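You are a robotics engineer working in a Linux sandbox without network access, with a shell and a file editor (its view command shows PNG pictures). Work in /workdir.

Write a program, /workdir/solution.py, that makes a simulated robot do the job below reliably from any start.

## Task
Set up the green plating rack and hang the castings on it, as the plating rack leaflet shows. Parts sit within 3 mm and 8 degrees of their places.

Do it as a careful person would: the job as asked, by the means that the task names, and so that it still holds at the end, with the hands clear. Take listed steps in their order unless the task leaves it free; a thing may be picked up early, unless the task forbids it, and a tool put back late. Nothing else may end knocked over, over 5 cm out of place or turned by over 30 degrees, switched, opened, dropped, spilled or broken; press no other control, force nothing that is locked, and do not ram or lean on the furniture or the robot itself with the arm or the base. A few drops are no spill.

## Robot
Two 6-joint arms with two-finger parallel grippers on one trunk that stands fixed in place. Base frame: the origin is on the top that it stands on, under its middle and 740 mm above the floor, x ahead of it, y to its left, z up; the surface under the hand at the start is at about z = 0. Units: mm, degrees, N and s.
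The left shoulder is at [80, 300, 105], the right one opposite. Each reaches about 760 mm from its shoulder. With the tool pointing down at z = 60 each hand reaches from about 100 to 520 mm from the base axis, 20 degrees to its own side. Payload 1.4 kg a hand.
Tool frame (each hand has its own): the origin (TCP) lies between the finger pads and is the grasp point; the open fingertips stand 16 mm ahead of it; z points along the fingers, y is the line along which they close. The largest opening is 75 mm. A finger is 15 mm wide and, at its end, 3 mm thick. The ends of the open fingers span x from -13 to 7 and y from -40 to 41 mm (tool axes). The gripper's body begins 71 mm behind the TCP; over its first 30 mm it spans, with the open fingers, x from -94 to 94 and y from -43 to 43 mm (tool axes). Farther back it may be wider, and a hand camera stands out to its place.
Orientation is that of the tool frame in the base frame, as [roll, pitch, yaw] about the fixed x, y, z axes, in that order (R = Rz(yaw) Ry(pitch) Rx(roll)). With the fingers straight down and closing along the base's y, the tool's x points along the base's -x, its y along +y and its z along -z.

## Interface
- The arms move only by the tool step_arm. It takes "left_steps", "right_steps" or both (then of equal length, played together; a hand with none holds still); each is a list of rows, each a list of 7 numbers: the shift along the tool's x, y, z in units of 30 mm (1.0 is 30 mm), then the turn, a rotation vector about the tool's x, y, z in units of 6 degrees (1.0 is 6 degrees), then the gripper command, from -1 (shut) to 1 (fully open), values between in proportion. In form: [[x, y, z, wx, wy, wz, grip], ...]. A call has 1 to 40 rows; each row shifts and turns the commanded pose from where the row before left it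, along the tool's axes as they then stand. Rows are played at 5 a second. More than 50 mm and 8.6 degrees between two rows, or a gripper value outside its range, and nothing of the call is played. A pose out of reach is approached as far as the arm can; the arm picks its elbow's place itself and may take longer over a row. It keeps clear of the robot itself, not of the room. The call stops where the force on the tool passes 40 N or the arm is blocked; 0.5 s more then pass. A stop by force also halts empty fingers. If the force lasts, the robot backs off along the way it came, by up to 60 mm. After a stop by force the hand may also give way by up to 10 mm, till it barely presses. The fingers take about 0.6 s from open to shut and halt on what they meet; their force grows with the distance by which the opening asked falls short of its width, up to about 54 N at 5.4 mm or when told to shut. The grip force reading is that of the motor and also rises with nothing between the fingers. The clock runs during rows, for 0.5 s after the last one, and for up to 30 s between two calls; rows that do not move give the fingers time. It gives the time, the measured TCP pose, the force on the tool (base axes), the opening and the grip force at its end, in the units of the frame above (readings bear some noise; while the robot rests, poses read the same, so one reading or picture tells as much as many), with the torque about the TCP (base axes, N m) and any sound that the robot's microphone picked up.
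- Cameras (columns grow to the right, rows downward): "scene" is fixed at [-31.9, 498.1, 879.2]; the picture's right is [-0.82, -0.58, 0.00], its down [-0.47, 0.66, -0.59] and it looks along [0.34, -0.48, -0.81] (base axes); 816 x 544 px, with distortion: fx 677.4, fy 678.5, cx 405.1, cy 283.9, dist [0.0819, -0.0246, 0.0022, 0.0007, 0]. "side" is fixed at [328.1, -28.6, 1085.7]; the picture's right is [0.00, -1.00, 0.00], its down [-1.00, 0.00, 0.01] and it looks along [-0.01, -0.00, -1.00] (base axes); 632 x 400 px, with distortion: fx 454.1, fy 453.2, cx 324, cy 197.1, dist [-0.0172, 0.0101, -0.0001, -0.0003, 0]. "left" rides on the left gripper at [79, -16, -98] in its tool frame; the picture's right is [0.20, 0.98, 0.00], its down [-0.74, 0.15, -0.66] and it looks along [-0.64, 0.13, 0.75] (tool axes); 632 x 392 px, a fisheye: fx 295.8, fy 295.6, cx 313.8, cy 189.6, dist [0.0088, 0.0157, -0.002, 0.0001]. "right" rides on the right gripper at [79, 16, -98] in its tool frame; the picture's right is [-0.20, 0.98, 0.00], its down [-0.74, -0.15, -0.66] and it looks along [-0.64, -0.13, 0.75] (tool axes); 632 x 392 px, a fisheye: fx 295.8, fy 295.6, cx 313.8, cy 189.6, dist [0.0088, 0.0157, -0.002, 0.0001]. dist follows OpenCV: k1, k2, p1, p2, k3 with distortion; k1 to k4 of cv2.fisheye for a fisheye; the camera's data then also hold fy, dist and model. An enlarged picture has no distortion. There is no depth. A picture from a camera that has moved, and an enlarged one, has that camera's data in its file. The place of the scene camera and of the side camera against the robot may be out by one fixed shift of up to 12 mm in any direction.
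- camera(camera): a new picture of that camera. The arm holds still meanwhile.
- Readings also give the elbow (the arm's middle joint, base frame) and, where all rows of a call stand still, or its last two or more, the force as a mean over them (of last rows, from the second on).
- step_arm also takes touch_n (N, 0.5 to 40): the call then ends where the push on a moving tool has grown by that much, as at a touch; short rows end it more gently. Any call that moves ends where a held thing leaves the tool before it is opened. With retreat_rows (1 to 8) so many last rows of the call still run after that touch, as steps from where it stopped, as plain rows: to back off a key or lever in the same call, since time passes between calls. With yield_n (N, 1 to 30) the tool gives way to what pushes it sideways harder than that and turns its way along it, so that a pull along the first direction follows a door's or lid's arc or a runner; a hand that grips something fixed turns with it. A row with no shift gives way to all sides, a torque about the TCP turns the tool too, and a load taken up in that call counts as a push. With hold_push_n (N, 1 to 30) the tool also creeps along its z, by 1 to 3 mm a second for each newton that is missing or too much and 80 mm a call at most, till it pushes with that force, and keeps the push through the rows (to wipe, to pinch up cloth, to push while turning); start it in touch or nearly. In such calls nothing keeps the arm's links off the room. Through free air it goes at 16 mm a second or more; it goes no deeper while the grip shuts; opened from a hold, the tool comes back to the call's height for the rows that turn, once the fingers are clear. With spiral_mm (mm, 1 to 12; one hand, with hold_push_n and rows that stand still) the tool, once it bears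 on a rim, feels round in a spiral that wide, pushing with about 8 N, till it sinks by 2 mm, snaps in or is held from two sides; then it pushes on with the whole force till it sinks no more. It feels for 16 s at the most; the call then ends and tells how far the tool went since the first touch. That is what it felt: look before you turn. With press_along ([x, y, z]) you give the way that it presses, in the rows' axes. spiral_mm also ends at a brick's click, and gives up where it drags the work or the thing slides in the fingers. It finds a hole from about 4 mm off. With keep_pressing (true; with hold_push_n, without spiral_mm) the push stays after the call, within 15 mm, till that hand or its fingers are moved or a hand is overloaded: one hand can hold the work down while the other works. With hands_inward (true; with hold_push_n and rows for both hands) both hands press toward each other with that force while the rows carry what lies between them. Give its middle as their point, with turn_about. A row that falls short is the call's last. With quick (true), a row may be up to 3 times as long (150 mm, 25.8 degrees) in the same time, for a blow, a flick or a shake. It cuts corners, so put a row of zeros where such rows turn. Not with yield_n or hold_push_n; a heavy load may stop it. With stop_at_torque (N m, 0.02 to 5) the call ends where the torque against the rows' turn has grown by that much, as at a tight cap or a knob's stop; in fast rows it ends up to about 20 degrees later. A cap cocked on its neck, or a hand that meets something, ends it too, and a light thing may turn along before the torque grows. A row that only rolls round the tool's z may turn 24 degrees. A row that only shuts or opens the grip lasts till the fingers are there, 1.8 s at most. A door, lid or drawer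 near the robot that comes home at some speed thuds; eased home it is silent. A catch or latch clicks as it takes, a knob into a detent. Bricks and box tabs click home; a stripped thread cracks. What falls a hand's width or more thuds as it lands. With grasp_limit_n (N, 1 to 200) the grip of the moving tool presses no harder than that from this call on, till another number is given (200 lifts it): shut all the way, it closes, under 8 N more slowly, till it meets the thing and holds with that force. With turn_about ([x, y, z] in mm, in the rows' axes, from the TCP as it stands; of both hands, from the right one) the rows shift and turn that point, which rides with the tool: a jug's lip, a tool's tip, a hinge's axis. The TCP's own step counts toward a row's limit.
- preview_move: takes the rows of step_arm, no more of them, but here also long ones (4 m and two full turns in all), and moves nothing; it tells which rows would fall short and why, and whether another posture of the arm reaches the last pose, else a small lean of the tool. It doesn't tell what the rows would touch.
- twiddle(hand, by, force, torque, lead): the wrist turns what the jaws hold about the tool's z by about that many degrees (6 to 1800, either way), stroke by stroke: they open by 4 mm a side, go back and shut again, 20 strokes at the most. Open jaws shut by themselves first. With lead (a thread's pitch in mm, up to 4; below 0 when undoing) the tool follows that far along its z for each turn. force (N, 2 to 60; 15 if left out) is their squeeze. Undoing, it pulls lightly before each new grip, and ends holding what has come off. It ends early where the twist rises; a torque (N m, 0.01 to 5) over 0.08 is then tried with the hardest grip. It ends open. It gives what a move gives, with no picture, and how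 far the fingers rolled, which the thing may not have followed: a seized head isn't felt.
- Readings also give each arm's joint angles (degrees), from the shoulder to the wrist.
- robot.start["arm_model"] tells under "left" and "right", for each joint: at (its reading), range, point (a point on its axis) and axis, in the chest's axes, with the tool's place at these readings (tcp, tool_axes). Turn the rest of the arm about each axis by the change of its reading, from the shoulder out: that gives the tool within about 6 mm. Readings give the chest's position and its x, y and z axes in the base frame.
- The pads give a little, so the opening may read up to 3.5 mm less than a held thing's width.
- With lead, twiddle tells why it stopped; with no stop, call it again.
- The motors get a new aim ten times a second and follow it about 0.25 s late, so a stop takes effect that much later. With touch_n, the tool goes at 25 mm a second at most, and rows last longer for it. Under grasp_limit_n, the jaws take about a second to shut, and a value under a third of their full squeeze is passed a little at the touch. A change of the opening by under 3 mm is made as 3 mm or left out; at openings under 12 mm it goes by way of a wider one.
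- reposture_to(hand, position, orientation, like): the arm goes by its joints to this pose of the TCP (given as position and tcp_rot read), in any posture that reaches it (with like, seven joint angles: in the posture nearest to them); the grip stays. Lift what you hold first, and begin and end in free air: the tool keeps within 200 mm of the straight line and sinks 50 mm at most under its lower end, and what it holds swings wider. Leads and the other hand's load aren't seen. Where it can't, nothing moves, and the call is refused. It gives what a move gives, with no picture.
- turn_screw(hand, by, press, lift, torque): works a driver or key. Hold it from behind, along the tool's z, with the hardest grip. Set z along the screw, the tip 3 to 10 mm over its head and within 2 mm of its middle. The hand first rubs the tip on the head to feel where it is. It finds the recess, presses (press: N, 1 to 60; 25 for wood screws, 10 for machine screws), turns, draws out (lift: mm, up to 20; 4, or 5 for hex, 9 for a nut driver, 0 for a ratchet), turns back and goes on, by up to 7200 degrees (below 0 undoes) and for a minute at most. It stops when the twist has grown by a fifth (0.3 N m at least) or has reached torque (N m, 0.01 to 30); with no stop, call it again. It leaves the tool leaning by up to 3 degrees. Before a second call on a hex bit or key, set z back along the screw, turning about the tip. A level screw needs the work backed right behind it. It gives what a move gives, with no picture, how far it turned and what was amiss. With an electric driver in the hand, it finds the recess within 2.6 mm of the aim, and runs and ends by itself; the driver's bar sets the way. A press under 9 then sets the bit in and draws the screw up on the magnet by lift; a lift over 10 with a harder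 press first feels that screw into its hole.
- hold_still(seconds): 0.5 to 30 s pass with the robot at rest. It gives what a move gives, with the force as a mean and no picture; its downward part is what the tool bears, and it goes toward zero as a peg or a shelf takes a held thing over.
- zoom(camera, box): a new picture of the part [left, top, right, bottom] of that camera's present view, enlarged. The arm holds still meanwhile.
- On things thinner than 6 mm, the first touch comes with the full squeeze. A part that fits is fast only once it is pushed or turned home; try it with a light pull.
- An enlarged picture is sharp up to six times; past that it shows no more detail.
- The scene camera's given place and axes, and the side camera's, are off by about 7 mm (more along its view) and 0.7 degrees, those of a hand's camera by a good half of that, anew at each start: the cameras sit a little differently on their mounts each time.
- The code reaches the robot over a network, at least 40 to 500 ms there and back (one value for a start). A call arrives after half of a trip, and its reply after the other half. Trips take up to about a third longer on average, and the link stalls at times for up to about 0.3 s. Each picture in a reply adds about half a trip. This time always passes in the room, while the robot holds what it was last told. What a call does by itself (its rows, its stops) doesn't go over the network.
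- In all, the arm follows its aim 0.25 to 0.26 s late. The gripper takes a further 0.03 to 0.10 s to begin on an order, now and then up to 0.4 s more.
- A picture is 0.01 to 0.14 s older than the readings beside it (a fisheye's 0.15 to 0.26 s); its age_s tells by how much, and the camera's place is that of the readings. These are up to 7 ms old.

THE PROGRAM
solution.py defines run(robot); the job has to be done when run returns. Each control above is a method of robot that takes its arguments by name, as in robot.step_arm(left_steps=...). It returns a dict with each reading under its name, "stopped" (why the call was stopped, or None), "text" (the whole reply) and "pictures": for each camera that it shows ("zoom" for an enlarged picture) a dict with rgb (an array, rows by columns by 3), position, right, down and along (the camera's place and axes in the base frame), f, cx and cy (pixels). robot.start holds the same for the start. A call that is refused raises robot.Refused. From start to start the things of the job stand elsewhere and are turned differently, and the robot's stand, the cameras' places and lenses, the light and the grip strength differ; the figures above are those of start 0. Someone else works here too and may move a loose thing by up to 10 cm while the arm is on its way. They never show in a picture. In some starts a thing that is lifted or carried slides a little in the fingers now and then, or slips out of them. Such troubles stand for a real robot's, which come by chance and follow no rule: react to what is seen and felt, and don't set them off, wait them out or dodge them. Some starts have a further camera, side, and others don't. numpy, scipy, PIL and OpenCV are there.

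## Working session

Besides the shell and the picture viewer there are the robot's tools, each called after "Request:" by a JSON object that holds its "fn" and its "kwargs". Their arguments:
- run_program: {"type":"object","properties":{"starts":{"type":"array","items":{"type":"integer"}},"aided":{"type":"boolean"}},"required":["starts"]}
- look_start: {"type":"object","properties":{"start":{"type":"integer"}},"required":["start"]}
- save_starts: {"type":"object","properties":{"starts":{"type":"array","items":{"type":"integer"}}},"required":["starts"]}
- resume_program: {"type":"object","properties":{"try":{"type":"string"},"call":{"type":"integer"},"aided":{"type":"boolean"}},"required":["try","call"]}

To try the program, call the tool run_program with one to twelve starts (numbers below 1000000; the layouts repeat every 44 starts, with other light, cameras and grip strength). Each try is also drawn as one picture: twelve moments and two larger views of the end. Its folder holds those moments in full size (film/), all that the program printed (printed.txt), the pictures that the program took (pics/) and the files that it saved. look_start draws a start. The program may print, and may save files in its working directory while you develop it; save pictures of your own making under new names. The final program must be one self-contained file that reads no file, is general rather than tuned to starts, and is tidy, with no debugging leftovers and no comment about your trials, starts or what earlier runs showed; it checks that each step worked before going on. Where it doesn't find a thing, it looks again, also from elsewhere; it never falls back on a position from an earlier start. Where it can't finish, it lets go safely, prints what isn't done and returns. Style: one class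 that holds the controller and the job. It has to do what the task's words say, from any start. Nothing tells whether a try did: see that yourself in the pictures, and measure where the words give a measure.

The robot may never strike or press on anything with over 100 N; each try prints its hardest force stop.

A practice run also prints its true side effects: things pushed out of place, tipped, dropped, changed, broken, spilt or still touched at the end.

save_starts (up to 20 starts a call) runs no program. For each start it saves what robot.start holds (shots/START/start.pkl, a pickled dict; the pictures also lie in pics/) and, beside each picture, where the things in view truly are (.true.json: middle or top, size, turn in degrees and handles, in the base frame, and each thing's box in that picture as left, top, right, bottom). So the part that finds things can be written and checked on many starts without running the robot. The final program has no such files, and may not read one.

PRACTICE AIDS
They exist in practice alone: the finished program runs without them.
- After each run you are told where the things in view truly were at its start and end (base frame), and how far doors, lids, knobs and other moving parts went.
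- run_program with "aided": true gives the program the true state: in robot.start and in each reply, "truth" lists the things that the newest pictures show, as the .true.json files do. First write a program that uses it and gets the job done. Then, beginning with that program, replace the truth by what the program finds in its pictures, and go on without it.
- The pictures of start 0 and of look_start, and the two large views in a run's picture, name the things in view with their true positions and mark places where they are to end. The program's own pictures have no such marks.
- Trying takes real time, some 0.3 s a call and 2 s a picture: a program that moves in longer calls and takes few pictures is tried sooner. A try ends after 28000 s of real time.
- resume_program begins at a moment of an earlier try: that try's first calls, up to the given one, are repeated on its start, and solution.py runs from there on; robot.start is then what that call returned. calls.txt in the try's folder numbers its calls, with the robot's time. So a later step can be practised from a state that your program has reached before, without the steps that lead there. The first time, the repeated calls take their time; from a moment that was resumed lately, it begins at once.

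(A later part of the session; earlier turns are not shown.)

```bash
cd /workdir; cat w.sh; cat t9.py 2>/dev/null || cat src/t9.py; grep -n "FALLEN\|SALV\|PRINT\|MOVED" runs/072_start36/log.txt | cut -c1-220
```

```text
#!/bin/bash
# w.sh RUN from to [width]
./lg.sh $1 | awk -F'[][]' -v a=$2 -v b=$3 '$2>=a && $2<=b' | grep -v "\] rack \[" | cut -c1-${4:-130}
NOSIDE=False;MAXBAD=12;ATTEMPTS=8
def main(j):
    rng=np.random.default_rng(int(abs(sum(j.robot.start['left_position'])*100+sum(j.robot.start['right_position'])*1000)))
    k=int(rng.integers(3));drive=j.drive
    def dropping(arm,path,pace=30.,free=True):
        if arm.held and pace>20 and D.seat is j.seats[k] and not getattr(D,'dropped',0):
            Q=np.array([arm.q]+list(path));s=np.r_[0,np.cumsum(norm(np.diff(Q,axis=0)*REACH,axis=1))];t=np.linspace(0,1,60);a=s[-1]*t*t*(3-2*t)
            qs=np.array([np.interp(a,s,c) for c in Q.T]).T;P=[inv(j.rack.pose)@j.tool_pose(arm,q)@arm.hold for q in qs]
            over=[i for i,p in enumerate(P) if (abs(p[:2,3])<[90,150]).all()]
            if over:
                i=int(rng.choice(over));D.dropped=1;drive(arm,[q for q,x in zip(Q[1:],s[1:]) if x<a[i]]+[qs[i]],pace)
                j.set_grip(arm,30);j.set_grip(arm,0);L('DROP',k,len(over),twist(P[i]).round());_print('drop',k,twist(P[i]).round());raise Setback('dropped')
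        drive(arm,path,pace,free)
    j.drive=dropping
    for n in j.fixed: j.overview(n)
    for a in j.arms: j.attempt(j.raise_arm,a)
    j.get_ready()
    j.complete(j.seats[:3])
    j.uncover(j.rack.pose)
    for n in j.fixed: j.gauged_view(n)
126:[84 166s/151] PRINT dropped 
193:[123 221s/201]   FALLEN [  -2.  -82.    8. -101.  126.    8.] prongs [-0.  0.  1.] top [0.9 0.4 0. ]
194:[123 221s/218]   SALV left ('-90', 0, 1, 0, 15) 11 7.3
220:[148 310s/281] !! RACK MOVED [460.0, 95.0, 135.0] -92.0 28
221:[149 312s/283] !! RACK MOVED [400.0, 97.0, 108.0] -92.0 0
226:[149 312s/283] PRINT the left arm stopped: stopped in row 6 (left hand): the force on the tool passed its limit at 58 N (the readings are from after the stop); the commanded pose is now the measured one 
289:[186 371s/342]   FALLEN [ 35. 102. 205.  84. 206.   5.] prongs [1.  0.1 0.3] top [ 0.2 -0.9 -0.4]
290:[186 371s/363]   SALV left ('180', 0, -1, 0, 15) 8 4.8
```

```bash
cd /workdir; sed -n 190,232p runs/072_start36/log.txt | cut -c1-260; sed -n 140,152p runs/072_start36/calls.txt | cut -c1-200
```

```text
[123 221s/201]   fit#120 identify ring v77right sc 0.95 n103 [ 208.7 -151.4   11.6   86. ]
[123 221s/201]   fit#121 identify hook v77right sc 0.15 n108 [ 214.  -148.7    6.6   90.1]
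[123 221s/201] salvage
[123 221s/201]   FALLEN [  -2.  -82.    8. -101.  126.    8.] prongs [-0.  0.  1.] top [0.9 0.4 0. ]
[123 221s/218]   SALV left ('-90', 0, 1, 0, 15) 11 7.3
[124 245s/224]   grip 28.0 28.1 
[124 245s/224] pick left bar  
[125 246s/225] travel left
[127 250s/228]   fit#122 sight_rack green v78left sc 0.92 n184 [-0.74 -2.46 -0.5  -0.29  0.16 -0.16]
[127 250s/228]   rack [407.63  89.7   -3.13] trim [ 0.6   0.72 -0.23 -0.24  0.13 -0.05]
[129 253s/230]   fit#123 sight_rack green v79left sc 0.89 n93 [ 0.23 -0.82  1.66 -0.27 -0.15 -0.05]
[129 253s/230]   rack [407.68  89.55  -3.13] trim [ 0.43  0.15  0.67 -0.04  0.18 -0.02]
[133 264s/236]   settle 3 [ 2.5 -0.7  0.8  0.2  0.5 -0.2] -> [ 1.  -0.7  1.2  0.3  0.1 -0. ] F [3.8, -2.4, 0.7]
[134 266s/237]   grip 0 16.9 
[134 266s/237] draw_out left
[135 268s/240]    gl [ 1.2 -0.3  1.1 -0.1  0.1  0.1] 16.9 [-2.6, 2.6, -1.3]
[136 271s/242]    gl [ 1.5  0.1  0.6 -0.   0.  -0. ] 16.9 [-3.0, 2.1, -1.9]
[137 274s/244]    gl [ 1.2 -0.3  0.4 -0.   0.1 -0.1] 16.9 [-2.7, 3.6, -2.4]
[138 276s/246]    gl [ 0.9 -0.6 -0.1 -0.  -0.  -0.3] 16.9 [-3.6, 2.4, -1.0]
[139 279s/248]    gl [ 1.2 -1.4 -0.2 -0.1  0.2 -0. ] 16.9 [-4.2, 2.1, -1.3]
[140 281s/250]    gl [ 1.4 -1.   0.9  0.1  0.1 -0.1] 16.9 [-3.0, 3.3, -2.6]
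[141 284s/252]    gl [ 1.1 -0.   0.2  0.1  0.3 -0.2] 16.9 [-4.1, 3.6, -2.0]
[142 286s/254]    gl [ 0.2 -0.6  0.1 -0.   0.2 -0.1] 16.9 [0.8, -0.1, 0.4]
[143 288s/256]    gl [ 0.9 -0.6 -0.6  0.1 -0.  -0.1] 16.9 [1.8, -1.2, 1.0]
[144 291s/258]    gl [ 1.1 -1.2  0.9  0.   0.1 -0.4] 16.9 [0.7, 0.0, 1.0]
[145 293s/260]    gl [ 1.4 -1.1  2.   0.1  0.1 -0.3] 16.9 [-0.1, 1.7, -0.1]
[146 293s/261]   fit#124 sight_held cbar v80left sc 0.95 n143 [ 1.68 -2.17 -0.05 -0.2   0.64  0.36]
[146 293s/261] set_down left
[146 293s/261] travel left
[146 293s/264] travel right
[148 310s/281] !! RACK MOVED [460.0, 95.0, 135.0] -92.0 28
[149 312s/283] !! RACK MOVED [400.0, 97.0, 108.0] -92.0 0
[149 312s/283]   text step_arm ['stopped in row 6 (left hand): the force on the tool passed its limit at 58 N (the readings are from after the stop); the commanded pose is now the measured one']
[149 312s/283] !! travel the left arm stopped: stopped in row 6 (left hand): the force on the tool passed its limit at 58 N (the readings are from after the stop); the commanded pose is now the measured one
[149 312s/283] !! set_down the left arm stopped: stopped in row 6 (left hand): the force on the tool passed its limit at 58 N (the readings are from after the stop); the commanded pose is now the measured one
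[149 312s/283] !! salvage the left arm stopped: stopped in row 6 (left hand): the force on the tool passed its limit at 58 N (the readings are from after the stop); the commanded pose is now the measured one
[149 312s/283] PRINT the left arm stopped: stopped in row 6 (left hand): the force on the tool passed its limit at 58 N (the readings are from after the stop); the commanded pose is now the measured one 
[149 312s/283] recover
[151 314s/285]   grip 28.0 27.8 
[151 314s/285] survey
[151 314s/285] travel left
[152 322s/288] travel right
[155 324s/291]   fit#125 check_rack frame v81scene sc 0.92 n646 [-0.23  0.82 -0.06 -0.02 -0.03  0.23]
140 281.0 s step_arm
141 283.6 s step_arm
142 286.2 s step_arm
143 288.4 s step_arm
144 290.8 s step_arm
145 293.0 s step_arm
146 293.3 s zoom
147 298.7 s step_arm
148 309.9 s step_arm
149 311.8 s step_arm
150 312.8 s reposture_to
151 314.4 s step_arm
152 321.6 s step_arm
```

```bash
cd /workdir; cat src/p5.py
```

```text
    # ------------------------------------------------------------ planning

    def way_in(self, kind, tool, on_rack):
        """The tool's poses, from far to near, by which it comes to `tool`."""
        if on_rack:
            high, camera = THREADING.get(kind), apply(tool, [88, 0, -108])
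            far = np.clip(norm(abs(camera) - [80, 300, 105]) - 95, 21, 42)  # close to a shoulder it comes from above
            shifts = [(-8, 0, 33), (0, 0, 26)]
            if high:
                shifts = [(-far, 0, high + 68 - 1.5 * far), (-21, 0, high), (-2, 0, high)]
            shifts = np.array(shifts) @ self.rack.pose[:3, :3].T
        else:
            shifts = np.outer([45, 25, 9], unit(UP - tool[:3, 1] * tool[2, 1]))
        return [frame(*shift) @ tool for shift in shifts] + [tool]

    def best_reach(self, arm, kind, pose, grasp, on_rack, ignored=None):
        """The best tool pose for a grasp on a part at `pose`, with its cost; None if there is no room or reach."""
        others = self.robot_balls([])
        offsets = self.errors[arm.part][:6]
        tools = pose @ LIKENESSES[kind] @ grasp.pose
        q = angles_for(arm.side, tools) - offsets
        costs = 5 * abs(np.arcsin(np.clip(tools[:, 2, 1], -1, 1))) + norm(q[:, 4:] / [70, 120], axis=1)
        costs += max(0, -arm.side * pose[1, 3] - 100) / 60
        costs[(leeway(q) < .5) | (tools[:, 2, 2] > .1)] = np.inf
        best, least = None, -1.5 - self.daring * (not on_rack)
        for tool, cost in sorted(zip(tools, costs), key=lambda pair: pair[1]):
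            if cost >= (best.cost if best else np.inf):
                break
            poses = self.way_in(kind, tool, on_rack)[::-1] + [tool @ frame(z=-BACK_OFF)] * on_rack
            path = angles_for(arm.side, np.array(poses))
            path += self.solve(arm, tool) - path[0]
            spare, room, doubtful = leeway(path).min(), 2.5, False
            if spare < 1:
                continue
            stops = path[[0, 2, -1] if on_rack else [0, -1]]
            cramped = arm.body_room - min(self.body_gap(arm, angles) for angles in stops)
            cost += max(0, 9 - spare) / 3 + max(0, 65 - path[0, 2]) / 8
            cost += max(0, cramped + 20) / 8 + max(0, cramped - 12) / 2
            if cramped > 25 or best and cost >= best.cost:
                continue
            for at, angles in zip(poses, path):
                balls = self.body_balls(arm, angles, at, grasp.width + SPARE_OPENING[on_rack])
                room = self.gap(balls, others, [ignored], room)
                doubtful |= self.clutter_gap(balls, True) < 0
                if room < least and (on_rack or room < least - 5.5
                                     or self.gap(balls * [1, 1, 1, .8], others, [ignored], 0.) < least):
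                    break
            else:
                if on_rack and kind in RADIUS:  # it may sit deeper in the fingers than planned
                    deeper = frame(*self.rack.pose[:3, :3] @ [3, 0, 5]) @ tool
                    cost += 2 - 2 * gap_to(SHAPES['frame'], self.rack.pose,
                                           self.body_balls(arm, path[0], deeper, grasp.width + 4), 1.)
                cost += (2.5 - room) / 2 + 4 * doubtful
                cost += TIGHT * (room < 0 or spare < 3 or cramped > 0) + TIGHT * (room < -1.5)
                if not best or cost < best.cost:
                    best = Bag(tool=tool, cost=cost)
        return best

    def best_turn(self, seat, yaw):
        """The best arm and grasp for turning a hook that stands in its socket by `yaw` off its heading."""
        options = []
        for arm, grasp in itertools.product(self.arms, TURNING_GRASPS):
            reaches = list(itertools.takewhile(bool, (
                self.best_reach(arm, 'hook', self.rack.pose @ seat.pose @ frame(rz=angle), grasp, True, seat.thing)
                for angle in (yaw, yaw / 2, 0))))
            if len(reaches) == 3:
                options.append(Bag(arm=arm, grasp=grasp, cost=grasp.cost + max(reach.cost for reach in reaches)))
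        return cheapest(options)

    def best_seating(self, arm, seat, grasp):
        """How a part held so goes into its seat.  A hook may go in askew if it can be turned afterwards."""
        for yaw in sorted(range(-120, 121, 10), key=abs) if seat.kind == 'hook' else [0]:
            reach = self.best_reach(arm, seat.kind, self.rack.pose @ seat.aim @ frame(rz=yaw), grasp, True, arm.held)
            if reach and (yaw == 0 or self.best_turn(seat, yaw)):
                reach.cost += abs(yaw) / 30 + 2 * (yaw != 0)
                return reach
        return None

    def best_release(self, arm, thing, pose, grasp):
        """How a part held so is set down at a pose on the table."""
        reach = self.best_reach(arm, thing.kind, released_at(thing.kind, pose, grasp), grasp, False, thing)
        return reach and Bag(**vars(reach), pose=pose)

    def free_places(self, thing):
        """Poses on the bare table at which a part could be set down, or a casting fall over, nearest first."""
        points, others = SHAPES[thing.kind].balls[:, :3], np.vstack([MAST, FEET])
        points = np.vstack([points, RADIUS.get(thing.kind, 0) * CORNERS * [1.5, .5, 0]])
        rests = resting(thing.kind)
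        rests = rests[:1] if thing.kind in RADIUS and abs(thing.pose[2, 0]) < .7 else rests[:2]
        spots = np.mgrid[170:490:45., -400:410:40.].reshape(2, -1).T
        for spot in sorted(spots, key=lambda spot: norm(spot - thing.pose[:2, 3])):
            for rest, yaw in itertools.product(rests, range(0, 360, 30)):
                pose = frame(*spot, rz=yaw) @ rest
                around = np.c_[apply(pose, points)[:, :2], np.full((len(points), 2), 20)]
                if self.open_table[map_cells(around)].all() and self.gap(around, others, [thing], 0.) >= 0:
                    yield pose

    def tries_with(self, arm, grasp, pose):
        """The cost of having tried before to take a part that lies here, above all by the same spot and grasp."""
        here = [tried for tried in self.tries if norm(tried.at - pose[:3, 3]) < 15]
        alike = [tried for tried in here if norm(apply(tried.grasp.pose - grasp.pose, 13 * UP)) < 6]
        return 2 * len(here) + 1.5 * len(alike) ** 2 + sum(4 for x in alike if x.arm is arm and x.grasp is grasp)

    def plan(self, seat):
        """Which part to take for a seat, with which arm and grasp, and where to set it down first if need be."""
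        kind = seat.kind
        finals = [(arm, grasp, reach.cost) for arm, grasp in itertools.product(self.arms, GRASPS[kind])
                  if (reach := self.best_seating(arm, seat, grasp))]

        def picks(thing, pose, choices):
            return [Bag(arm=arm, grasp=grasp, thing=thing, via=None,
                        cost=cost + grasp.cost + reach.cost + pose[0, 3] / 100 + self.tries_with(arm, grasp, pose))
                    for arm, grasp, cost in choices if (reach := self.best_reach(arm, kind, pose, grasp, False, thing))]

        options = [pick for thing in self.loose(kind) for pick in picks(thing, thing.pose, finals)]
        if not finals or any(pick.cost < TIGHT for pick in options):
            return cheapest(options)
        for thing in self.loose(kind):
            shifts = itertools.product(self.arms, SHIFTING_GRASPS[kind], [0])
            firsts = sorted(picks(thing, thing.pose, shifts), key=lambda pick: pick.cost)[:16]
            found = 0
            for pose in self.free_places(thing) if firsts else ():
                releases = ((pick, self.best_release(pick.arm, thing, pose, righted(pick.grasp))) for pick in firsts)
                first, down = next(filter(all, releases), (None, None))
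                if first:
                    second = cheapest(picks(thing, pose, finals))
                    onward = second.cost if second else 4 * TIGHT - min(150, norm((pose - thing.pose)[:3, 3])) / 20
                    options.append(Bag(**{**vars(first), 'via': pose, 'cost': (first.cost + down.cost) / 2 + onward}))
                    found += (onward < TIGHT) + bool(second) / 2
                if found > 15:
                    break
            if any(pick.cost < .7 * TIGHT for pick in options):
                break
        return cheapest(options)

    # ------------------------------------------------------------ taking and placing

    def sight_part(self, arm, thing, near, first):
        """Measures a part anew, around the point `near`, with a hand's camera; tells whether it is still there."""
        shape, is_bar, doubt = CLOSE_UPS[thing.kind], thing.kind == 'bar', 4. if first else 1.5
        points = apply(thing.pose, shape.balls[:, :3])
        view = self.look_at(arm.name, points[norm(points - near, axis=1) < 75], (5 + 4 * doubt) * (1 + is_bar), 3)
        hidden = self.masked_for(view, thing)
        turns = {'bar': [.4, .4, doubt / 2], 'hook': [1, 1, 2 * doubt]}.get(thing.kind, [.2] * 3)
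        around = [frame(*shift) @ thing.pose for shift in itertools.product((-2.5 * doubt, 0, 2.5 * doubt), repeat=3)]
        searches = [([thing.pose], [doubt, doubt, doubt / 2, *turns]), (around, [1.25 * doubt] * 3 + [1, 1, 2 * doubt])]
        if first and not is_bar:
            searches.append(([thing.pose, *propped(thing.pose)], [6, 6, 4, 9, 9, 9]))
        if first and thing.kind in ('ring', 'medium hoop'):  # one that has rolled away may lean on something
            searches.append(([frame(*pose[:3, 3], rz=yaw) @ frame(ry=lean) for pose in around[1::6]
                              for yaw in range(0, 180, 20) for lean in (-15, 15)], [6, 6, 4, 8, 8, 8]))
        margin = .3 if shape.colour in ('copper', 'gold') else .12
        found = likeliest((best_fit(view, shape, *search, hidden) for search in searches), shape.colour, margin)
        score, tumbled = found.score if found else 0., None
        if first and is_bar and score <= .62:
            tumbled = tumbled_bar(view, thing.pose, hidden)
        elif first and thing.kind in RADIUS:
            tumbled = toppled_casting(view, thing.kind, thing.pose, hidden, score)
        found = tumbled or found
        if not found or abs((found.pose - thing.pose)[:3, 3]).max() > doubt * (2 + 4 * found.score):
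            return False
        if first and is_bar:
            found.pose = by_prong_tips(view, found.pose, hidden)
            if not bar_ends_show(view, found.pose, hidden) or prong_tips_show(view, found.pose, hidden) < -.7:
                return False
        if first and shape.colour == 'silver' and found.count < .27 * outline_length(view, shape, found.pose):
            return False
        in_hand = inv(self.tool_pose(arm)) @ found.pose
        if first and not tumbled and norm(twist(inv(thing.pose) @ found.pose)[3:]) < 18:
            self.correct_arm(arm, apply(found.pose @ inv(thing.pose), near), near)
        thing.pose = self.tool_pose(arm) @ in_hand
        return True

    @staticmethod
    def holds_well(arm):
        return -3.5 < arm.opening - arm.width < 2

    def sight_held(self, arm, view=None, margin=.12):
        """Measures how the part lies between the fingers, unless the rack hides it; it may have tipped there."""
        kind, tool = arm.held.kind, self.tool_pose(arm)
        if not self.holds_well(arm):
            raise Setback(f'the {arm.name} hand has lost the {kind}')
        points = apply(arm.hold, SHAPES[kind].balls[:, :3])
        at_rack, view = bool(view), view or self.look_at(arm.name, apply(tool, points[points[:, 0] > -45]), 10, 3)
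        self.carry_along()
        hidden = self.masked_for(view, arm.held)
        if len(outline(view, CLOSE_UPS[kind], arm.held.pose, hidden)[0]) < 25 and at_rack:
            return Bag(pose=arm.held.pose, cov=spread([1.5] * 6))

        def tipped(tip, turns):
            guess = frame(z=12, ry=tip) @ frame(z=-12) @ arm.hold
            cov = spread([2.5, .5, 2.5, *turns], inv(guess) @ frame(z=12))
            return fit(view, CLOSE_UPS[kind], tool @ guess, cov, hidden)

        askew = 3 if kind in RADIUS or arm.width > 15 else .5
        ways = [(0, [.15] * 3)] * (kind in RADIUS)
        ways += [(tip, [askew, 5, askew]) for tip in sorted(range(-75, 76, 15), key=abs)]
        found = likeliest(itertools.starmap(tipped, ways), SHAPES[kind].colour, margin)
        if not found:
            raise Setback(f'the {kind} has shifted in the {arm.name} hand')
        arm.hold = inv(tool) @ found.pose
        self.carry_along()
        return found

    def watch(self, arm, thing, tool):
        """Stands the idle arm where its camera will see from the side a part that `arm` brings to the rack."""
        idle, goal, shape = self.other(arm), self.solve(arm, tool), SHAPES[thing.kind]
        if arm.held:
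            thing.pose = tool @ arm.hold
        middle = thing.pose[:3, 3]
        busy_ray = unit(middle - (tool @ arm.mount)[:3, 3])
        others = self.room_for(arm, tool)

        def promise(q):
            camera = self.tool_pose(idle, q) @ idle.mount
            seen = apply(inv(camera), middle)
            framed = seen[2] > 0 and (abs(seen[:2] / seen[2] - [0, -.2]) < [.6, .25]).all()
            return framed * norm(np.cross(busy_ray, unit(middle - camera[:3, 3])))

        def merit(q):
            posed = self.tool_pose(idle, q)
            balls = self.body_balls(idle, q, posed, idle.opening)
            if balls[:, 2].min() < 95 or self.gap(balls, others, [thing], 20., True) < 20:
                return -1.
            view = Bag(name=idle.name, rgb=np.zeros((200, 200)), f=500., centre=np.zeros(2), pose=posed @ idle.mount)
            view.centre = 100 - project(view, middle)
            view.hidden = self.robot_mask(view, [(idle, q, posed), (arm, goal, tool)])
            shown, whole = (len(outline(view, shape, thing.pose, hidden)[0])
                            for hidden in (self.masked_for(view, thing), 0 * view.hidden))
            return promise(q) * shown / max(1, whole)

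        best, best_merit = idle.q, merit(idle.q) if promise(idle.q) else 0.
        if best_merit < .18:
            aside = PARKED + [self.idle_swing(idle, self.rack.pose) + 12 * idle.side, 0, 0, 0, 0, 0]
            low, high = aside - [35, 3, 25, 35, 35, 100], aside + [35, 45, 25, 3, 35, 100]
            postures = (q for q in np.random.default_rng(0).uniform(low, high, (3000, 6)) if promise(q) > .5)
            merits = ((q, value) for q in postures if (value := merit(q)) >= 0)
            best = max([(best, best_merit + .05), *itertools.islice(merits, 20)], key=lambda pair: pair[1])[0]
        self.carry_along()
        if best is not idle.q:
            self.travel(idle, best)

    def sight_at_rack(self, arm, thing, free=False):
        """Measures a part against the rack: across its line of sight with this hand, and along it with the other."""
        shape = CLOSE_UPS[thing.kind]
        self.carry_along()
        try:
            side_view = self.sight_rack(self.other(arm), thing.pose[:3, 3])
            side_pose = inv(self.rack.pose) @ side_view.pose
< truncated lines 250-541 >
... @ found.pose
        if thing.lead > .35:
            self.note_seated(thing)
        doubtful = thing.lead < min(0, before - .1) and found.count > 40 if seat.thing else thing.lead > -.2
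        return doubtful and thing

    def look_closer(self, thing):
        """Lets a hand's camera decide whether a part is in its seat."""
        seat, measured = thing.seat, thing.on_rack
        thing.pose, lead, thing.lead = self.rack.pose @ measured, thing.lead, 1.
        choice = self.best_hold(thing)
        self.make_way(choice.arm, choice.tool)
        self.travel(choice.arm, self.solve(choice.arm, self.way_in(seat.kind, choice.tool, True)[0]),
                    choice.grasp.width + SPARE_OPENING[False])
        self.sight_rack(choice.arm)
        self.note_seated(thing)
        if not self.sight_at_rack(choice.arm, thing):
            print(f'a {seat.kind} is not in its seat')
            self.forget(thing)
        elif seat.kind in RADIUS and self.seat_miss(seat)[1] < 8:
            thing.on_rack = measured
        thing.lead = lead

    def review(self):
        """Measures all that is on the rack with the fixed cameras, which see best where on its prong a casting is."""
        self.uncover(self.rack.pose)
        views = [view for name in self.fixed if (view := self.gauged_view(name))]
        doubtful = [self.review_seat(seat, views)
                    for seat in self.seats if seat.thing or seat.attempts and self.missing(seat.kind)]
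        for thing in filter(None, doubtful):
            unlikely = thing.lead < -.2
            if not self.attempt(self.look_closer, thing) and unlikely:
                self.forget(thing)
        if not self.seated('large hoop'):
            self.backdrops = {view.name: view for view in views}
        self.carry_along()

    def turn_hook(self, seat):
        """Takes a hook that stands in its socket by the collar, and turns its curl to the back."""
        yaw = heading(seat.thing.on_rack)
        turn = self.best_turn(seat, yaw)
        if not turn:
            raise Setback('no room to turn the hook')
        arm = turn.arm
        self.pick(arm, seat.thing, turn.grasp)
        tool = self.tool_pose(arm)
        axis = frame(*(tool @ arm.hold)[:3, 3])
        yaw = heading(inv(self.rack.pose) @ tool @ arm.hold)
        arc = [axis @ frame(rz=-angle) @ inv(axis) @ tool for angle in np.linspace(0, yaw, 8)[1:]]
        self.glide(arm, arc, 10., free=False)
        self.bring(arm, frame(z=-.5) @ seat.pose, [2, 2, 1.5, 3, 3, 1.2], free=False)
        self.let_go(arm)
        self.inspect(arm, seat)

    def best_hold(self, thing):
        """The best arm, grasp and tool pose for a part that is on the rack."""
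        ways = TURNING_GRASPS if thing.kind == 'hook' else GRASPS[thing.kind]
        choice = cheapest([Bag(arm=arm, grasp=grasp, tool=reach.tool, cost=grasp.cost + reach.cost)
                           for arm, grasp in itertools.product(self.arms, ways)
                           if (reach := self.best_reach(arm, thing.kind, thing.pose, grasp, True, thing))])
        if not choice:
            raise Setback(f'no room to get at the {thing.kind} on the rack')
        return choice

    def take_hold(self, seat):
        """Closes the handier hand on a part that is on the rack, and gives that arm."""
        choice = self.best_hold(seat.thing)
        self.pick(choice.arm, seat.thing, choice.grasp)
        return choice.arm

    def shift_casting(self, seat):
        """Moves a casting along its prong, and turns it square."""
        arm = self.take_hold(seat)
        self.bring(arm, frame(z=4) @ seat.thing.on_rack, pace=3., free=False)
        self.bring(arm, frame(0, .5, 4) @ seat.aim, [.5, 1.2, 2, 4, 1.5, 1.5], pace=3.)
        self.bring(arm, frame(0, .5, 1.3) @ seat.aim, [1, 1.5, 1.3, 4, 2.5, 2], pace=3., free=False)
        self.let_go(arm)
        self.inspect(arm, seat)

    def take_out(self, seat):
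        """Takes a part that does not sit well off the rack again."""
        self.lift(self.take_hold(seat))

    # ------------------------------------------------------------ a bar that has fallen into the rack

    def room_at(self, arm, tool, opening, load=np.zeros((0, 4)), enough=3.):
        """The gaps around a hand at this pose, and around the balls of the fallen bar if they are its load."""
        q = angles_for(arm.side, tool) - self.errors[arm.part][:6]
        if leeway(q) < 3 or self.body_gap(arm, q) < 0:
            return np.full(1, -99.)
        balls = np.vstack([self.body_balls(arm, q, tool, opening), np.c_[apply(tool, load[:, :3]), load[:, 3]]])
        return self.gaps(balls, MAST, [self.fallen] if len(load) else [], enough)

    def escape(self, arm, margin=10.):
        """Tool poses that bring the held bar out of the frame by a margin; None if a random search finds none."""
        start, hold, width, balls = self.tool_pose(arm), arm.hold, arm.width, SHAPES['bar'].balls
        load = np.c_[apply(hold, balls[:, :3]), balls[:, 3]]
        first_gaps = np.minimum(self.room_at(arm, start, width, load) - 1, 0)

        def has_room(tool):
            needed = first_gaps + margin * norm(apply(tool - start, load[:, :3]), axis=1).mean() / 30
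            return (self.room_at(arm, tool, width, load, margin) >= np.minimum(needed, margin)).all()

        rng, nodes = np.random.default_rng(len(self.tries)), [Bag(way=[start], cost=99.)]
        for _ in range(300):
            node = cheapest(nodes)
            node.cost += .3
            pivot = node.way[-1] @ hold @ frame(y=rng.uniform(-115, 115))
            motion = rng.normal(0, [25, 50, 25, 15, 25, 15]) * (rng.random(6) < .6)
            goal = frame(z=rng.uniform(-10, 40)) @ pivot @ frame(*motion) @ inv(pivot) @ node.way[-1]
            way = node.way + list(itertools.takewhile(has_room, between(node.way[-1], goal, 4)))[-1:]
            depths = depths_in_rack(inv(self.rack.pose) @ way[-1] @ hold) + 15
            if depths.max() < 0:
                for k in range(len(way) - 2, 0, -1):
                    if all(map(has_room, between(way[k - 1], way[k + 1], 4))):
                        del way[k]
                steps = [pose for leg in zip(way, way[1:]) for pose in between(*leg, 18)]
                return Bag(way=inv(self.rack.pose) @ steps, cost=len(steps) / 4 + 25 / margin)
            if len(way) > len(node.way):
                nodes.append(Bag(way=way, cost=np.maximum(depths, 0).mean() + 1.5 * len(way)))
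        return self.escape(arm, margin - 3.5) if margin > 4 else None

    def salvage_by(self, arm, grasp, tool):
        """The way out for the fallen bar when taken so, if the arm also finds ways there and back."""
        def imagined(pose, opening, **load):
            return Bag(**{**vars(arm), 'q': self.solve(arm, pose), 'play': 0, 'grip': 0, 'opening': opening, **load})

        load = dict(held=self.fallen, hold=inv(righted(grasp).pose), width=grasp.width)
        out = (self.route(imagined(tool @ frame(z=-STRAIGHT_IN[0]), grasp.width + SPARE_OPENING[True]), arm.q, 9)
               and self.escape(imagined(tool, grasp.width, **load)))
        return out and self.route(imagined(self.rack.pose @ out.way[-1], grasp.width, **load), arm.q, 9) and out

    def best_salvage(self):
        """The best arm, grasp and way out for the fallen bar."""
        pose, holds, options = self.fallen.pose, [], []
        for arm, grasp in itertools.product(self.arms, salvage_grasps()):
            room = min(self.room_at(arm, pose @ grasp.pose @ frame(z=-back), grasp.width + SPARE_OPENING[True]).min()
                       for back in STRAIGHT_IN)
            if room > -2.5:
                holds.append(Bag(arm=arm, grasp=grasp, tool=pose @ grasp.pose, likeness=0.,
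                                 cost=grasp.cost + self.tries_with(arm, grasp, pose) + (3 - room) ** 2 / 3))
        for _ in range(min(12, len(holds))):
            hold = min(holds, key=lambda option: option.cost + option.likeness)
            if out := self.salvage_by(hold.arm, hold.grasp, hold.tool):
                options.append(Bag(**{**vars(hold), 'way': out.way, 'cost': hold.cost + out.cost}))
            if len(options) == 4:
                break
            for other in holds:
                other.likeness += 10 * (other.arm is hold.arm) / (1 + norm(twist(inv(hold.tool) @ other.tool)) / 15)
        return cheapest(options)

    def draw_out(self, arm, way):
        """Follows a way, given in the rack's frame, step by step.  If the held bar catches, it is put back."""
        passed, arm.way_out = [self.tool_pose(arm)], []
        for pose in self.rack.pose @ way:
            self.glide(arm, [pose], 6., free=False)
            if norm((self.tool_pose(arm) - pose)[:3, 3]) > 10 and self.holds_well(arm):
                self.glide(arm, passed[::-1], 6., free=False)
                self.let_go(arm)
                raise Setback('the fallen bar catches on the rack')
            passed.append(pose)
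        self.sight_held(arm)

    def salvage(self):
        """Sets the fallen bar on the table, or else the highest of the seated bars that may shut it in."""
        if plan := self.best_salvage():
            arm = plan.arm
            self.tries.append(Bag(kind='bar', arm=arm, grasp=plan.grasp, at=self.fallen.pose[:3, 3]))
            self.set_grip(arm, plan.grasp.width + SPARE_OPENING[True])
            self.pick(arm, self.fallen, plan.grasp, plan)
            arm.first_hold = inv(plan.grasp.level.pose)
            self.draw_out(arm, plan.way)
            for _ in range(3):  # it may have turned in the fingers and so be partly inside still
                if depths_in_rack(inv(self.rack.pose) @ self.fallen.pose).max() > 0 and (out := self.escape(arm)):
                    self.draw_out(arm, out.way)
        elif bars := [seat for seat in self.seats[:2] if seat.thing and not self.bears_castings(seat)]:
            arm = self.take_hold(bars[-1])
            self.lift(arm)
        else:
            self.fallen, self.bar_lost = None, False
            return
        self.set_down(arm, self.free_places(arm.held))

    # ------------------------------------------------------------ the job

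    def is_done(self, seat, limits=(2.2, 5.5)):
        return bool(seat.thing) and (np.array(self.seat_miss(seat)) < limits).all()

    def bears_castings(self, seat):
        return any(other.thing and other.base is seat for other in self.seats if other.kind in RADIUS)

    def needs_work(self, seat):
        blocked = seat.base and not seat.base.thing or self.bears_castings(seat)
        return not self.is_done(seat) and not blocked and seat.attempts < ATTEMPTS

    def fetch(self, seat):
        """Takes up a part for a seat, or moves one to where it can be taken up the right way."""
        if self.bar_lost and seat.kind == 'bar':
            self.survey()
            if self.fallen:
                self.salvage()
                return
        elif self.in_doubt and seat.attempts > 1 and self.missing(seat.kind):
            self.review()
        if seat.thing:  # a lost part has ended in the seat
            return
        self.daring = 2 * min(3, seat.attempts // 3)
        plan = not self.in_doubt and self.plan(seat)
        if not plan:
            self.survey()
            while not (plan := self.plan(seat)) and self.daring < 6:
                self.daring += 2
        if not plan:
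            seat.attempts += 3
            self.review()
            raise Setback(f'no {seat.kind} can be taken')
        self.tries.append(Bag(kind=seat.kind, arm=plan.arm, grasp=plan.grasp, at=plan.thing.pose[:3, 3]))
        self.pick(plan.arm, plan.thing, plan.grasp)
        if plan.arm.held:
            self.lift(plan.arm)
            if plan.via is not None:
                self.set_down(plan.arm, [plan.via])

    def work_on(self, seat):
        if any(arm.held for arm in self.arms):
            raise Setback('a hand is not free')
        if seat.thing:
            {'bar': self.take_out, 'hook': self.turn_hook}.get(seat.kind, self.shift_casting)(seat)
        else:
            self.fetch(seat)
        for arm in self.arms:
            if arm.held:
                self.seat_part(arm, seat)
                self.inspect(arm, seat)

    def free_hand(self, arm):
        """Brings a hand clear and empty."""
        if arm.held and arm.held.seat:
            self.let_go(arm)
        if arm.held and not self.holds_well(arm):
            self.forget(arm.held)
            arm.held = None
            self.set_grip(arm, arm.width + SPARE_OPENING[True])
        self.back_out(arm)
        if arm.held:
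            self.set_down(arm, self.free_places(arm.held))

    def unload(self, arm):
        """Lets go of a part that cannot be carried to a free place, as low as there is room to go."""
        others, tool = self.robot_balls([self.other(arm)]), self.tool_pose(arm)
        path = list(itertools.takewhile(lambda q: leeway(q) > 0 and self.gaps_at(arm, q, others, False).min() > 0,
                                        (self.solve(arm, frame(z=-down) @ tool) for down in range(5, 400, 5))))
        if path:
            self.drive(arm, path, 10., free=False)
        self.let_go(arm)

    def attempt(self, step, *arguments, tries=1):
        """Runs a step, again after a setback if there are tries left, and tells whether it came through."""
        for _ in range(tries):
            try:
                step(*arguments)
                return True
            except (Setback, self.robot.Refused, *FAILED_MEASURES) as setback:
                print(setback)
        return False

    def complete(self, seats):
        """Works on these seats, and checks them, till none needs any more."""
        while any(self.needs_work(seat) for seat in seats):
            for seat in seats:
                while self.needs_work(seat):
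                    seat.attempts += 1
                    if not self.attempt(self.work_on, seat):
                        self.recover()
                        if seat.thing:
                            break
            self.attempt(self.review, tries=2)

    def recover(self):
        self.in_doubt = True
        for arm in self.arms:
            if not self.attempt(self.free_hand, arm, tries=4) and arm.held:
                self.attempt(self.unload, arm)

    def run(self):
        for name in self.fixed:
            self.attempt(self.overview, name)
        for arm in self.arms:
            self.attempt(self.raise_arm, arm)
        if self.attempt(self.get_ready, tries=3):
            for step in range(len(PARTS)):
                self.complete([seat for seat in self.seats if seat.kind in PARTS[:step + 1]])
            self.uncover(self.rack.pose)
        for seat in self.seats:
            if not self.is_done(seat, (3, 8)):
                fault = 'not quite in its place' if seat.thing else 'missing from the rack'
                print(f'not done: a {seat.kind} is {fault}')


def run(robot):
    PlatingRackJob(robot).run()
```

```bash
cd /workdir; sed -n 248,545p src/p5.py
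```

```text
            side_view = self.sight_rack(self.other(arm), thing.pose[:3, 3])
            side_pose = inv(self.rack.pose) @ side_view.pose
        except Setback:
            side_view = None
        view = self.sight_rack(arm)
        expected = thing.pose
        if arm.held:
            found = self.sight_held(arm, view, .12 * (thing.kind not in RADIUS))
        else:
            ways = [[1.5] * 3 + [.15] * 3] * (thing.kind in RADIUS)
            ways += [[far] * 3 + SEAT_PLAY[thing.kind] for far in (1.5, 5)]
            found = likeliest((fit(view, shape, thing.pose, spread(way), self.masked_for(view, thing)) for way in ways),
                              shape.colour)
        if not found:
            return False
        if thing.kind in RADIUS and not free:  # it may have tipped on its prong, so its size tells little
            ray = unit((found.pose - view.pose)[:3, 3])
            found.pose = frame(*ray * (ray @ (expected - found.pose)[:3, 3])) @ found.pose
        if side_view:
            side_view.pose = self.rack.pose @ side_pose
            side_view.hidden = self.robot_mask(side_view)
            found = self.refit(side_view, shape, thing, found, view)
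        thing.on_rack = inv(self.rack.pose) @ found.pose
        if arm.held:
            arm.hold = inv(self.tool_pose(arm)) @ found.pose
        self.carry_along()
        return True

    def refit(self, view, shape, thing, found, first_view):
        """Improves a fit, chiefly along the line of sight of the view that it came from."""
        camera = apply(inv(found.pose), first_view.pose[:3, 3])
        spot = np.array([0, 60 * np.sign(camera[1]) * (thing.kind == 'bar'), 0])
        ray = unit(spot - camera)
        turns = [.15] * 3 if thing.kind in RADIUS else [.4 * play for play in SEAT_PLAY[thing.kind]]
        cov = found.cov + spread([.35] * 3 + turns, frame(*spot))
        cov[:3, :3] += 3 ** 2 * np.outer(ray, ray)
        better = fit(view, shape, found.pose, cov, self.masked_for(view, thing), (7, 5, 4, 3, 3))
        return better if better.score > GOOD_SCORE[shape.colour] else found

    def pick(self, arm, thing, grasp, reach=None):
        """Closes a hand on a part, looking at it twice on the way, unless it lies too differently for this grasp."""
        on_rack = thing.seat is not None or thing is self.fallen
        reach = reach or self.best_reach(arm, thing.kind, thing.pose, grasp, on_rack, thing)
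        if not reach:
            raise Setback(f'no room to take the {thing.kind}')
        self.make_way(arm, reach.tool)
        self.get_in_step(arm, afresh=True)
        grip = inv(thing.pose) @ reach.tool

        def way():
            if on_rack and thing.kind == 'bar':
                return [thing.pose @ grip @ frame(z=-back) for back in STRAIGHT_IN]
            return self.way_in(thing.kind, thing.pose @ grip, on_rack)

        self.travel(arm, self.solve(arm, way()[0]), grasp.width + SPARE_OPENING[on_rack])
        arm.way_out = [self.tool_pose(arm)]
        for first, part in ((True, slice(1, -1)), (False, slice(-1, None))):
            if on_rack:
                self.sight_rack(arm)
            elif not self.sight_part(arm, thing, reach.tool[:3, 3], first):
                self.empty_places.append(thing.pose[:3, 3])
                self.forget(thing)
                raise Setback(f'the {thing.kind} is not where it was')
            elif norm(twist(inv(reach.tool) @ thing.pose @ grip)[3:]) > 18:
                self.back_out(arm)
                return
            self.glide(arm, way()[part], 7.)
        target = thing.pose @ grip
        if (self.tool_pose(arm) - target)[2, 3] > 5 and not on_rack:  # a finger may stand on an edge beside the part
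            self.set_grip(arm, grasp.width + 4)
            self.glide(arm, [target], 5., free=False)
        if norm((self.tool_pose(arm) - target)[:3, 3]) > 6:
            self.in_doubt = True
            raise Setback(f'something is in the way to the {thing.kind}')
        self.settle(arm, target, target @ frame(z=12), [1.2, 1.8, 1.2, 2.5, 3, 2.5])
        hold = inv(self.tool_pose(arm)) @ thing.pose
        arm.held, arm.width = thing, grasp.width
        arm.hold = arm.first_hold = grasp.righting @ frame(*(hold - inv(grip))[:3] @ grip[:, 3] * [1, 0, 1]) @ inv(grip)
        self.set_grip(arm, 0)
        if not self.holds_well(arm):
            raise Setback(f'the fingers missed the {thing.kind}')

    def lift(self, arm):
        """Brings the part that a hand has just closed on clear of the table, or out of its seat."""
        tool, seat = self.tool_pose(arm), arm.held.seat
        if seat:
            arm.held.seat = seat.thing = None
            arm.way_out = self.way_in(seat.kind, tool, True)[-2::-1]
            self.back_out(arm)
        else:
            heights = [height for height in (20, 45) if leeway(self.solve(arm, frame(z=height) @ tool)) > 0]
            self.glide(arm, [frame(z=max(heights, default=10)) @ tool], 10., free=False)
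            arm.way_out = []
        if arm.held.kind not in RADIUS or not self.holds_well(arm):
            self.sight_held(arm)

    def let_go(self, arm):
        self.carry_along()
        thing, arm.held = arm.held, None
        thing.on_rack = inv(self.rack.pose) @ thing.pose
        self.set_grip(arm, arm.width + SPARE_OPENING[bool(thing.seat)])
        arm.way_out = [self.tool_pose(arm) @ frame(z=-BACK_OFF)]
        if thing.seat and thing.kind in RADIUS:  # it rolls to the middle of its prong, and the fingers follow it there
            aside = np.clip((inv(self.rack.pose) @ thing.pose - thing.seat.pose)[1, 3], -4, 4)
            follow = frame(*self.rack.pose[:3, :3] @ [-1.5, .6 - aside, 0]) @ self.tool_pose(arm)
            arm.way_out = [follow @ frame(z=-back) for back in (1.5, BACK_OFF)]
        self.back_out(arm)

    def back_out(self, arm):
        """Leaves the way it came.  A held part is first raised on the spot, so that it catches on nothing."""
        poses, arm.way_out = [pose for pose in arm.way_out if leeway(self.solve(arm, pose)) > 0], []
        if poses and arm.held:
            tool = self.tool_pose(arm)
            raised = frame(z=max(0, (poses.pop(0) - tool)[2, 3])) @ tool
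            self.glide(arm, [raised], 5., free=False)
            self.settle(arm, raised, frame(*raised[:3, 3]), [4, 3, 2.5, 5, 5, 5], False)
        if poses:
            self.glide(arm, poses, 10., free=False)

    def touch_down(self, arm, target):
        """Lowers the tool through `target` until it stays behind its command; gives how high above it that is."""
        for height in (2, -3, -8, -13):
            self.glide(arm, [frame(z=height) @ target], 3., free=False)
            reached = self.tool_pose(arm)[2, 3] - target[2, 3]
            if reached > height + 3:
                break
        return reached

    def set_down(self, arm, places):
        """Sets the held part on the table, at the handiest of these places; one that has tipped is swung down."""
        thing, places = arm.held, list(places)
        swung = [inv(grasp.pose) for grasp in GRASPS[thing.kind] if thing.kind in RADIUS]
        for hold in (arm.hold, arm.first_hold, *swung):
            grasp = Bag(pose=inv(hold), width=arm.width)
            reaches = (self.best_release(arm, thing, pose, grasp) for pose in places)
            if reach := cheapest(itertools.islice(filter(None, reaches), 15)):
                break
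        else:
            raise Setback(f'no room to set the {thing.kind} down')
        target, tip = reach.tool, twist(arm.hold @ inv(hold)) * (thing.kind not in RADIUS)
        lowest = min(SHAPES[thing.kind].balls[:, :3], key=lambda point: apply(target @ arm.hold, point)[2])
        ends = [apply(target @ frame(*share * tip) @ hold, lowest) for share in np.linspace(1, 0, 6)]
        swing = [frame(*ends[-1] - end) @ target for end in ends if ends[-1][2] - end[2] > 10] + [frame(z=10) @ target]
        place = map_cells(apply(target @ hold, SHAPES[thing.kind].balls[:, :3]))
        self.open_table[place] = False  # after a setback another place is chosen
        self.make_way(arm, target)
        self.travel(arm, self.solve(arm, frame(z=25 / len(swing)) @ swing[0]))
        arm.way_out = [frame(z=35) @ target]
        self.glide(arm, swing, free=False)
        self.settle(arm, swing[-1], frame(*(swing[-1] @ hold)[:3, 3]), [5, 5, 8, 1.5, 1.5, 5], False)
        if self.touch_down(arm, target) > 12:
            raise Setback(f'something is in the way of the {thing.kind}')
        self.open_table[place] = True
        self.drive(arm, [arm.q + self.errors[arm.part][12:18] * arm.play], 3., free=False)  # eases the pressure
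        self.in_doubt |= hold is not arm.hold
        arm.hold = hold
        self.let_go(arm)
        thing.pose = frame(*(thing.pose - target @ hold)[:2, 3]) @ reach.pose
        self.set_aside.append((thing.kind, thing.pose))

    def bring(self, arm, place, tolerance=None, about=np.eye(4), look=False, pace=6., free=True):
        """Brings the held part to a pose in the rack's frame, looking anew if asked; tells whether it got there."""
        self.glide(arm, [self.rack.pose @ place @ inv(arm.hold)], pace, free)
        if norm(self.held_miss(arm, place, inv(arm.hold))[:3]) > 7:
            return False
        hold = arm.hold
        if look:
            self.sight_at_rack(arm, arm.held, free)
        if not tolerance:
            return True
        if norm(twist(inv(hold) @ arm.hold)[3:]) > 12:  # too much to make up for so near to the rack
            arm.hold = hold
            return False
        point = self.rack.pose @ frame(*(place @ about)[:3, 3])
        self.settle(arm, self.rack.pose @ place @ inv(arm.hold), point, tolerance, free)
        return (abs(self.held_miss(arm, place, about)) < np.add(tolerance, 1.3)).all()

    def held_miss(self, arm, place, about=np.eye(4)):
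        """How far the held part's point `about` is from where it would be at `place`, in the rack's axes."""
        point = self.rack.pose @ frame(*(place @ about)[:3, 3])
        return twist(inv(point) @ self.tool_pose(arm) @ arm.hold @ inv(self.rack.pose @ place) @ point)

    def lay_bar(self, arm, place):
        """Dips the bar's near end into its pocket, slides it to the pocket's end wall, and lowers the far end."""
        end = np.sign(inv(arm.hold)[1, 3])
        corner = frame(0, end * 115.5, -9)

        def tilted(along, up, tilt):
            return place @ corner @ frame(0, end * along, up, rx=-end * tilt) @ inv(corner)

        return (self.bring(arm, tilted(-5.5, 23, 3), look=True)
                and self.bring(arm, tilted(-5.5, 18.5, 3), [.6, 2, 1.8, .8, 2, .5], corner)
                and self.bring(arm, tilted(-5, 9, 3), [.8, 3, 2.5, .8, 2, .4], frame(y=-end * 60), free=False)
                and self.bring(arm, tilted(2, 8, 3), pace=3., free=False)
                and self.bring(arm, tilted(1.5, 0, 0), pace=3., look=True, free=False)
                and abs(self.held_miss(arm, place)[2:4]) @ [1, 2] < 9)

    def hang_casting(self, arm, place):
        """Threads the casting over the prong's lip and lowers it on to the prong."""
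        high = THREADING[arm.held.kind]
        if not (self.bring(arm, frame(-21, 0, high) @ place, [4, 1.8, 1.8, 4, 3, 3])
                and self.bring(arm, frame(-2, 0, high) @ place, [2, 2, 3, 4, 2.5, 2], look=True)):
            return False
        self.bring(arm, frame(-.3, .5, 5) @ place, [.6, 1.2, 2, 4, 2.5, 2], look=True, pace=3., free=False)
        if self.held_miss(arm, place)[0] > -5:
            self.bring(arm, frame(-.3, .5, 1.3) @ place, [1, 1.5, 1.3, 4, 2.5, 2], pace=3., free=False)
        return (abs(self.held_miss(arm, place)[:3]) < [5, 4, 4]).all()

    def dip_hook(self, arm, place):
        """Puts the end of the hook's stem into the socket; if it lands on the rim, it is rubbed round there."""
        tip, dipped = frame(z=-24), frame(z=9) @ place
        if not self.bring(arm, frame(z=20.5) @ place, [.5, .5, 2, 1, 1, 3], tip, look=True):
            return False
        self.bring(arm, dipped, pace=3., free=False)
        for shift in RUBBING:
            if self.held_miss(arm, dipped)[2] < 3.5:
                return self.bring(arm, dipped, [1.5, 1.5, 3, 1.5, 1.5, 3], tip, pace=3., free=False)
            self.bring(arm, frame(*shift) @ dipped, pace=3., free=False)
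        return False

    def plant_hook(self, arm, place):
        """Lowers the hook's stem into the socket, aiming anew whenever it stays on the rim."""
        return (self.bring(arm, frame(z=26) @ place, [1, 1, 3, 1, 1, 3], frame(z=-24), look=True)
                and any(self.dip_hook(arm, place) for _ in range(3))
                and self.bring(arm, frame(z=-1) @ place, pace=3., look=True, free=False)
                and (abs(self.held_miss(arm, place)) < [3, 3, 6, 7, 7, 15]).all())

    def seat_part(self, arm, seat):
        """Carries the held part to its seat, puts it in and lets go."""
        thing = arm.held
        put = {'bar': self.lay_bar, 'hook': self.plant_hook}.get(seat.kind, self.hang_casting)
        for _ in range(5):
            reach = self.best_seating(arm, seat, Bag(pose=inv(arm.hold), width=arm.width))
            if not reach:
                break
            place = inv(self.rack.pose) @ reach.tool @ arm.hold
            way = self.way_in(seat.kind, reach.tool, True)
            self.make_way(arm, reach.tool)
            self.travel(arm, self.solve(arm, way[0]))
            self.watch(arm, thing, way[-2])
            hold = arm.hold
            seen = self.attempt(self.sight_held, arm, self.sight_rack(arm))
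            if not seen or abs(twist(inv(hold) @ arm.hold)).max() > 7:
                arm.hold = hold  # the leaflet behind the rack can mislead, so look again over the table
                self.park(arm)
                self.sight_held(arm)
                continue
            target = self.rack.pose @ place @ inv(arm.hold)
            if abs(twist(inv(reach.tool) @ target)).max() > 7:
                continue
            arm.way_out = self.way_in(seat.kind, target, True)[-2::-1]
            if put(arm, place):
                thing.seat, seat.thing, thing.on_rack = seat, thing, place
                self.let_go(arm)
                return
            self.back_out(arm)
        raise Setback(f'the {seat.kind} does not go into its seat')

    def seat_miss(self, seat):
        """How far, in mm and in degrees, a seat's part was last seen from its place."""
        off = inv(seat.pose) @ seat.thing.on_rack
        angle = np.degrees(np.arccos(min(1, abs(off[0, 0])))) if seat.kind in RADIUS else norm(twist(off)[3:])
        return norm(off[:3, 3]), angle

    def inspect(self, arm, seat):
        """Checks that a part has stayed in its seat: with the hands' cameras, or else with the fixed ones."""
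        if not self.sight_at_rack(arm, seat.thing):
            self.review()
        elif seat.kind in RADIUS:
            seat.thing.on_rack = seat.pose

    def remeasure(self, thing, views):
        """The pose of a part on the rack that suits all these views best.  A casting may be anywhere on its prong."""
        shape, masks = SHAPES[thing.kind], [self.masked_for(view, thing) for view in views]
        guesses, cov = [thing.on_rack], spread([1, .6, .3, *SEAT_PLAY[thing.kind]])
        if thing.kind in RADIUS:
            guesses = [thing.seat.pose @ frame(x, .6, rz=yaw) for x in np.linspace(-6, 6, 9) for yaw in (0, -14, 14)]
        results = [joint_fit(views, masks, shape, self.rack.pose @ guess, cov) for guess in guesses]
        for view, hidden in zip(views, masks):
            if shape.colour == 'silver' and view.name in self.backdrops:  # the label's letters also fit that outline
                new = changes(view, self.backdrops[view.name])
                for found in results:
                    found.score += (filled(view, shape, found.pose, hidden, new) - .37) / len(views)
        oddness = [abs(twist(inv(thing.seat.pose) @ guess)).sum() / 200 for guess in guesses]
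        return max(zip(results, oddness), key=lambda pair: pair[0].score - pair[1])[0]

    def review_seat(self, seat, views):
        """Measures a seat's part.  Gives it if it may be gone though thought there, or be there though thought lost."""
        place = self.rack.pose @ seat.pose
        thing = seat.thing or Bag(kind=seat.kind, pose=place, seat=seat, on_rack=seat.pose, lead=1.)
        found = self.remeasure(thing, views)
        before, thing.lead = thing.lead, found.score - (.55 if SHAPES[seat.kind].colour == 'silver' else .3)
        if thing.lead > min(0, seat.attempts / 20 - .2):
            thing.on_rack = inv(self.rack.pose) @ found.pose
        if thing.lead > .35:
            self.note_seated(thing)
        doubtful = thing.lead < min(0, before - .1) and found.count > 40 if seat.thing else thing.lead > -.2
        return doubtful and thing
```

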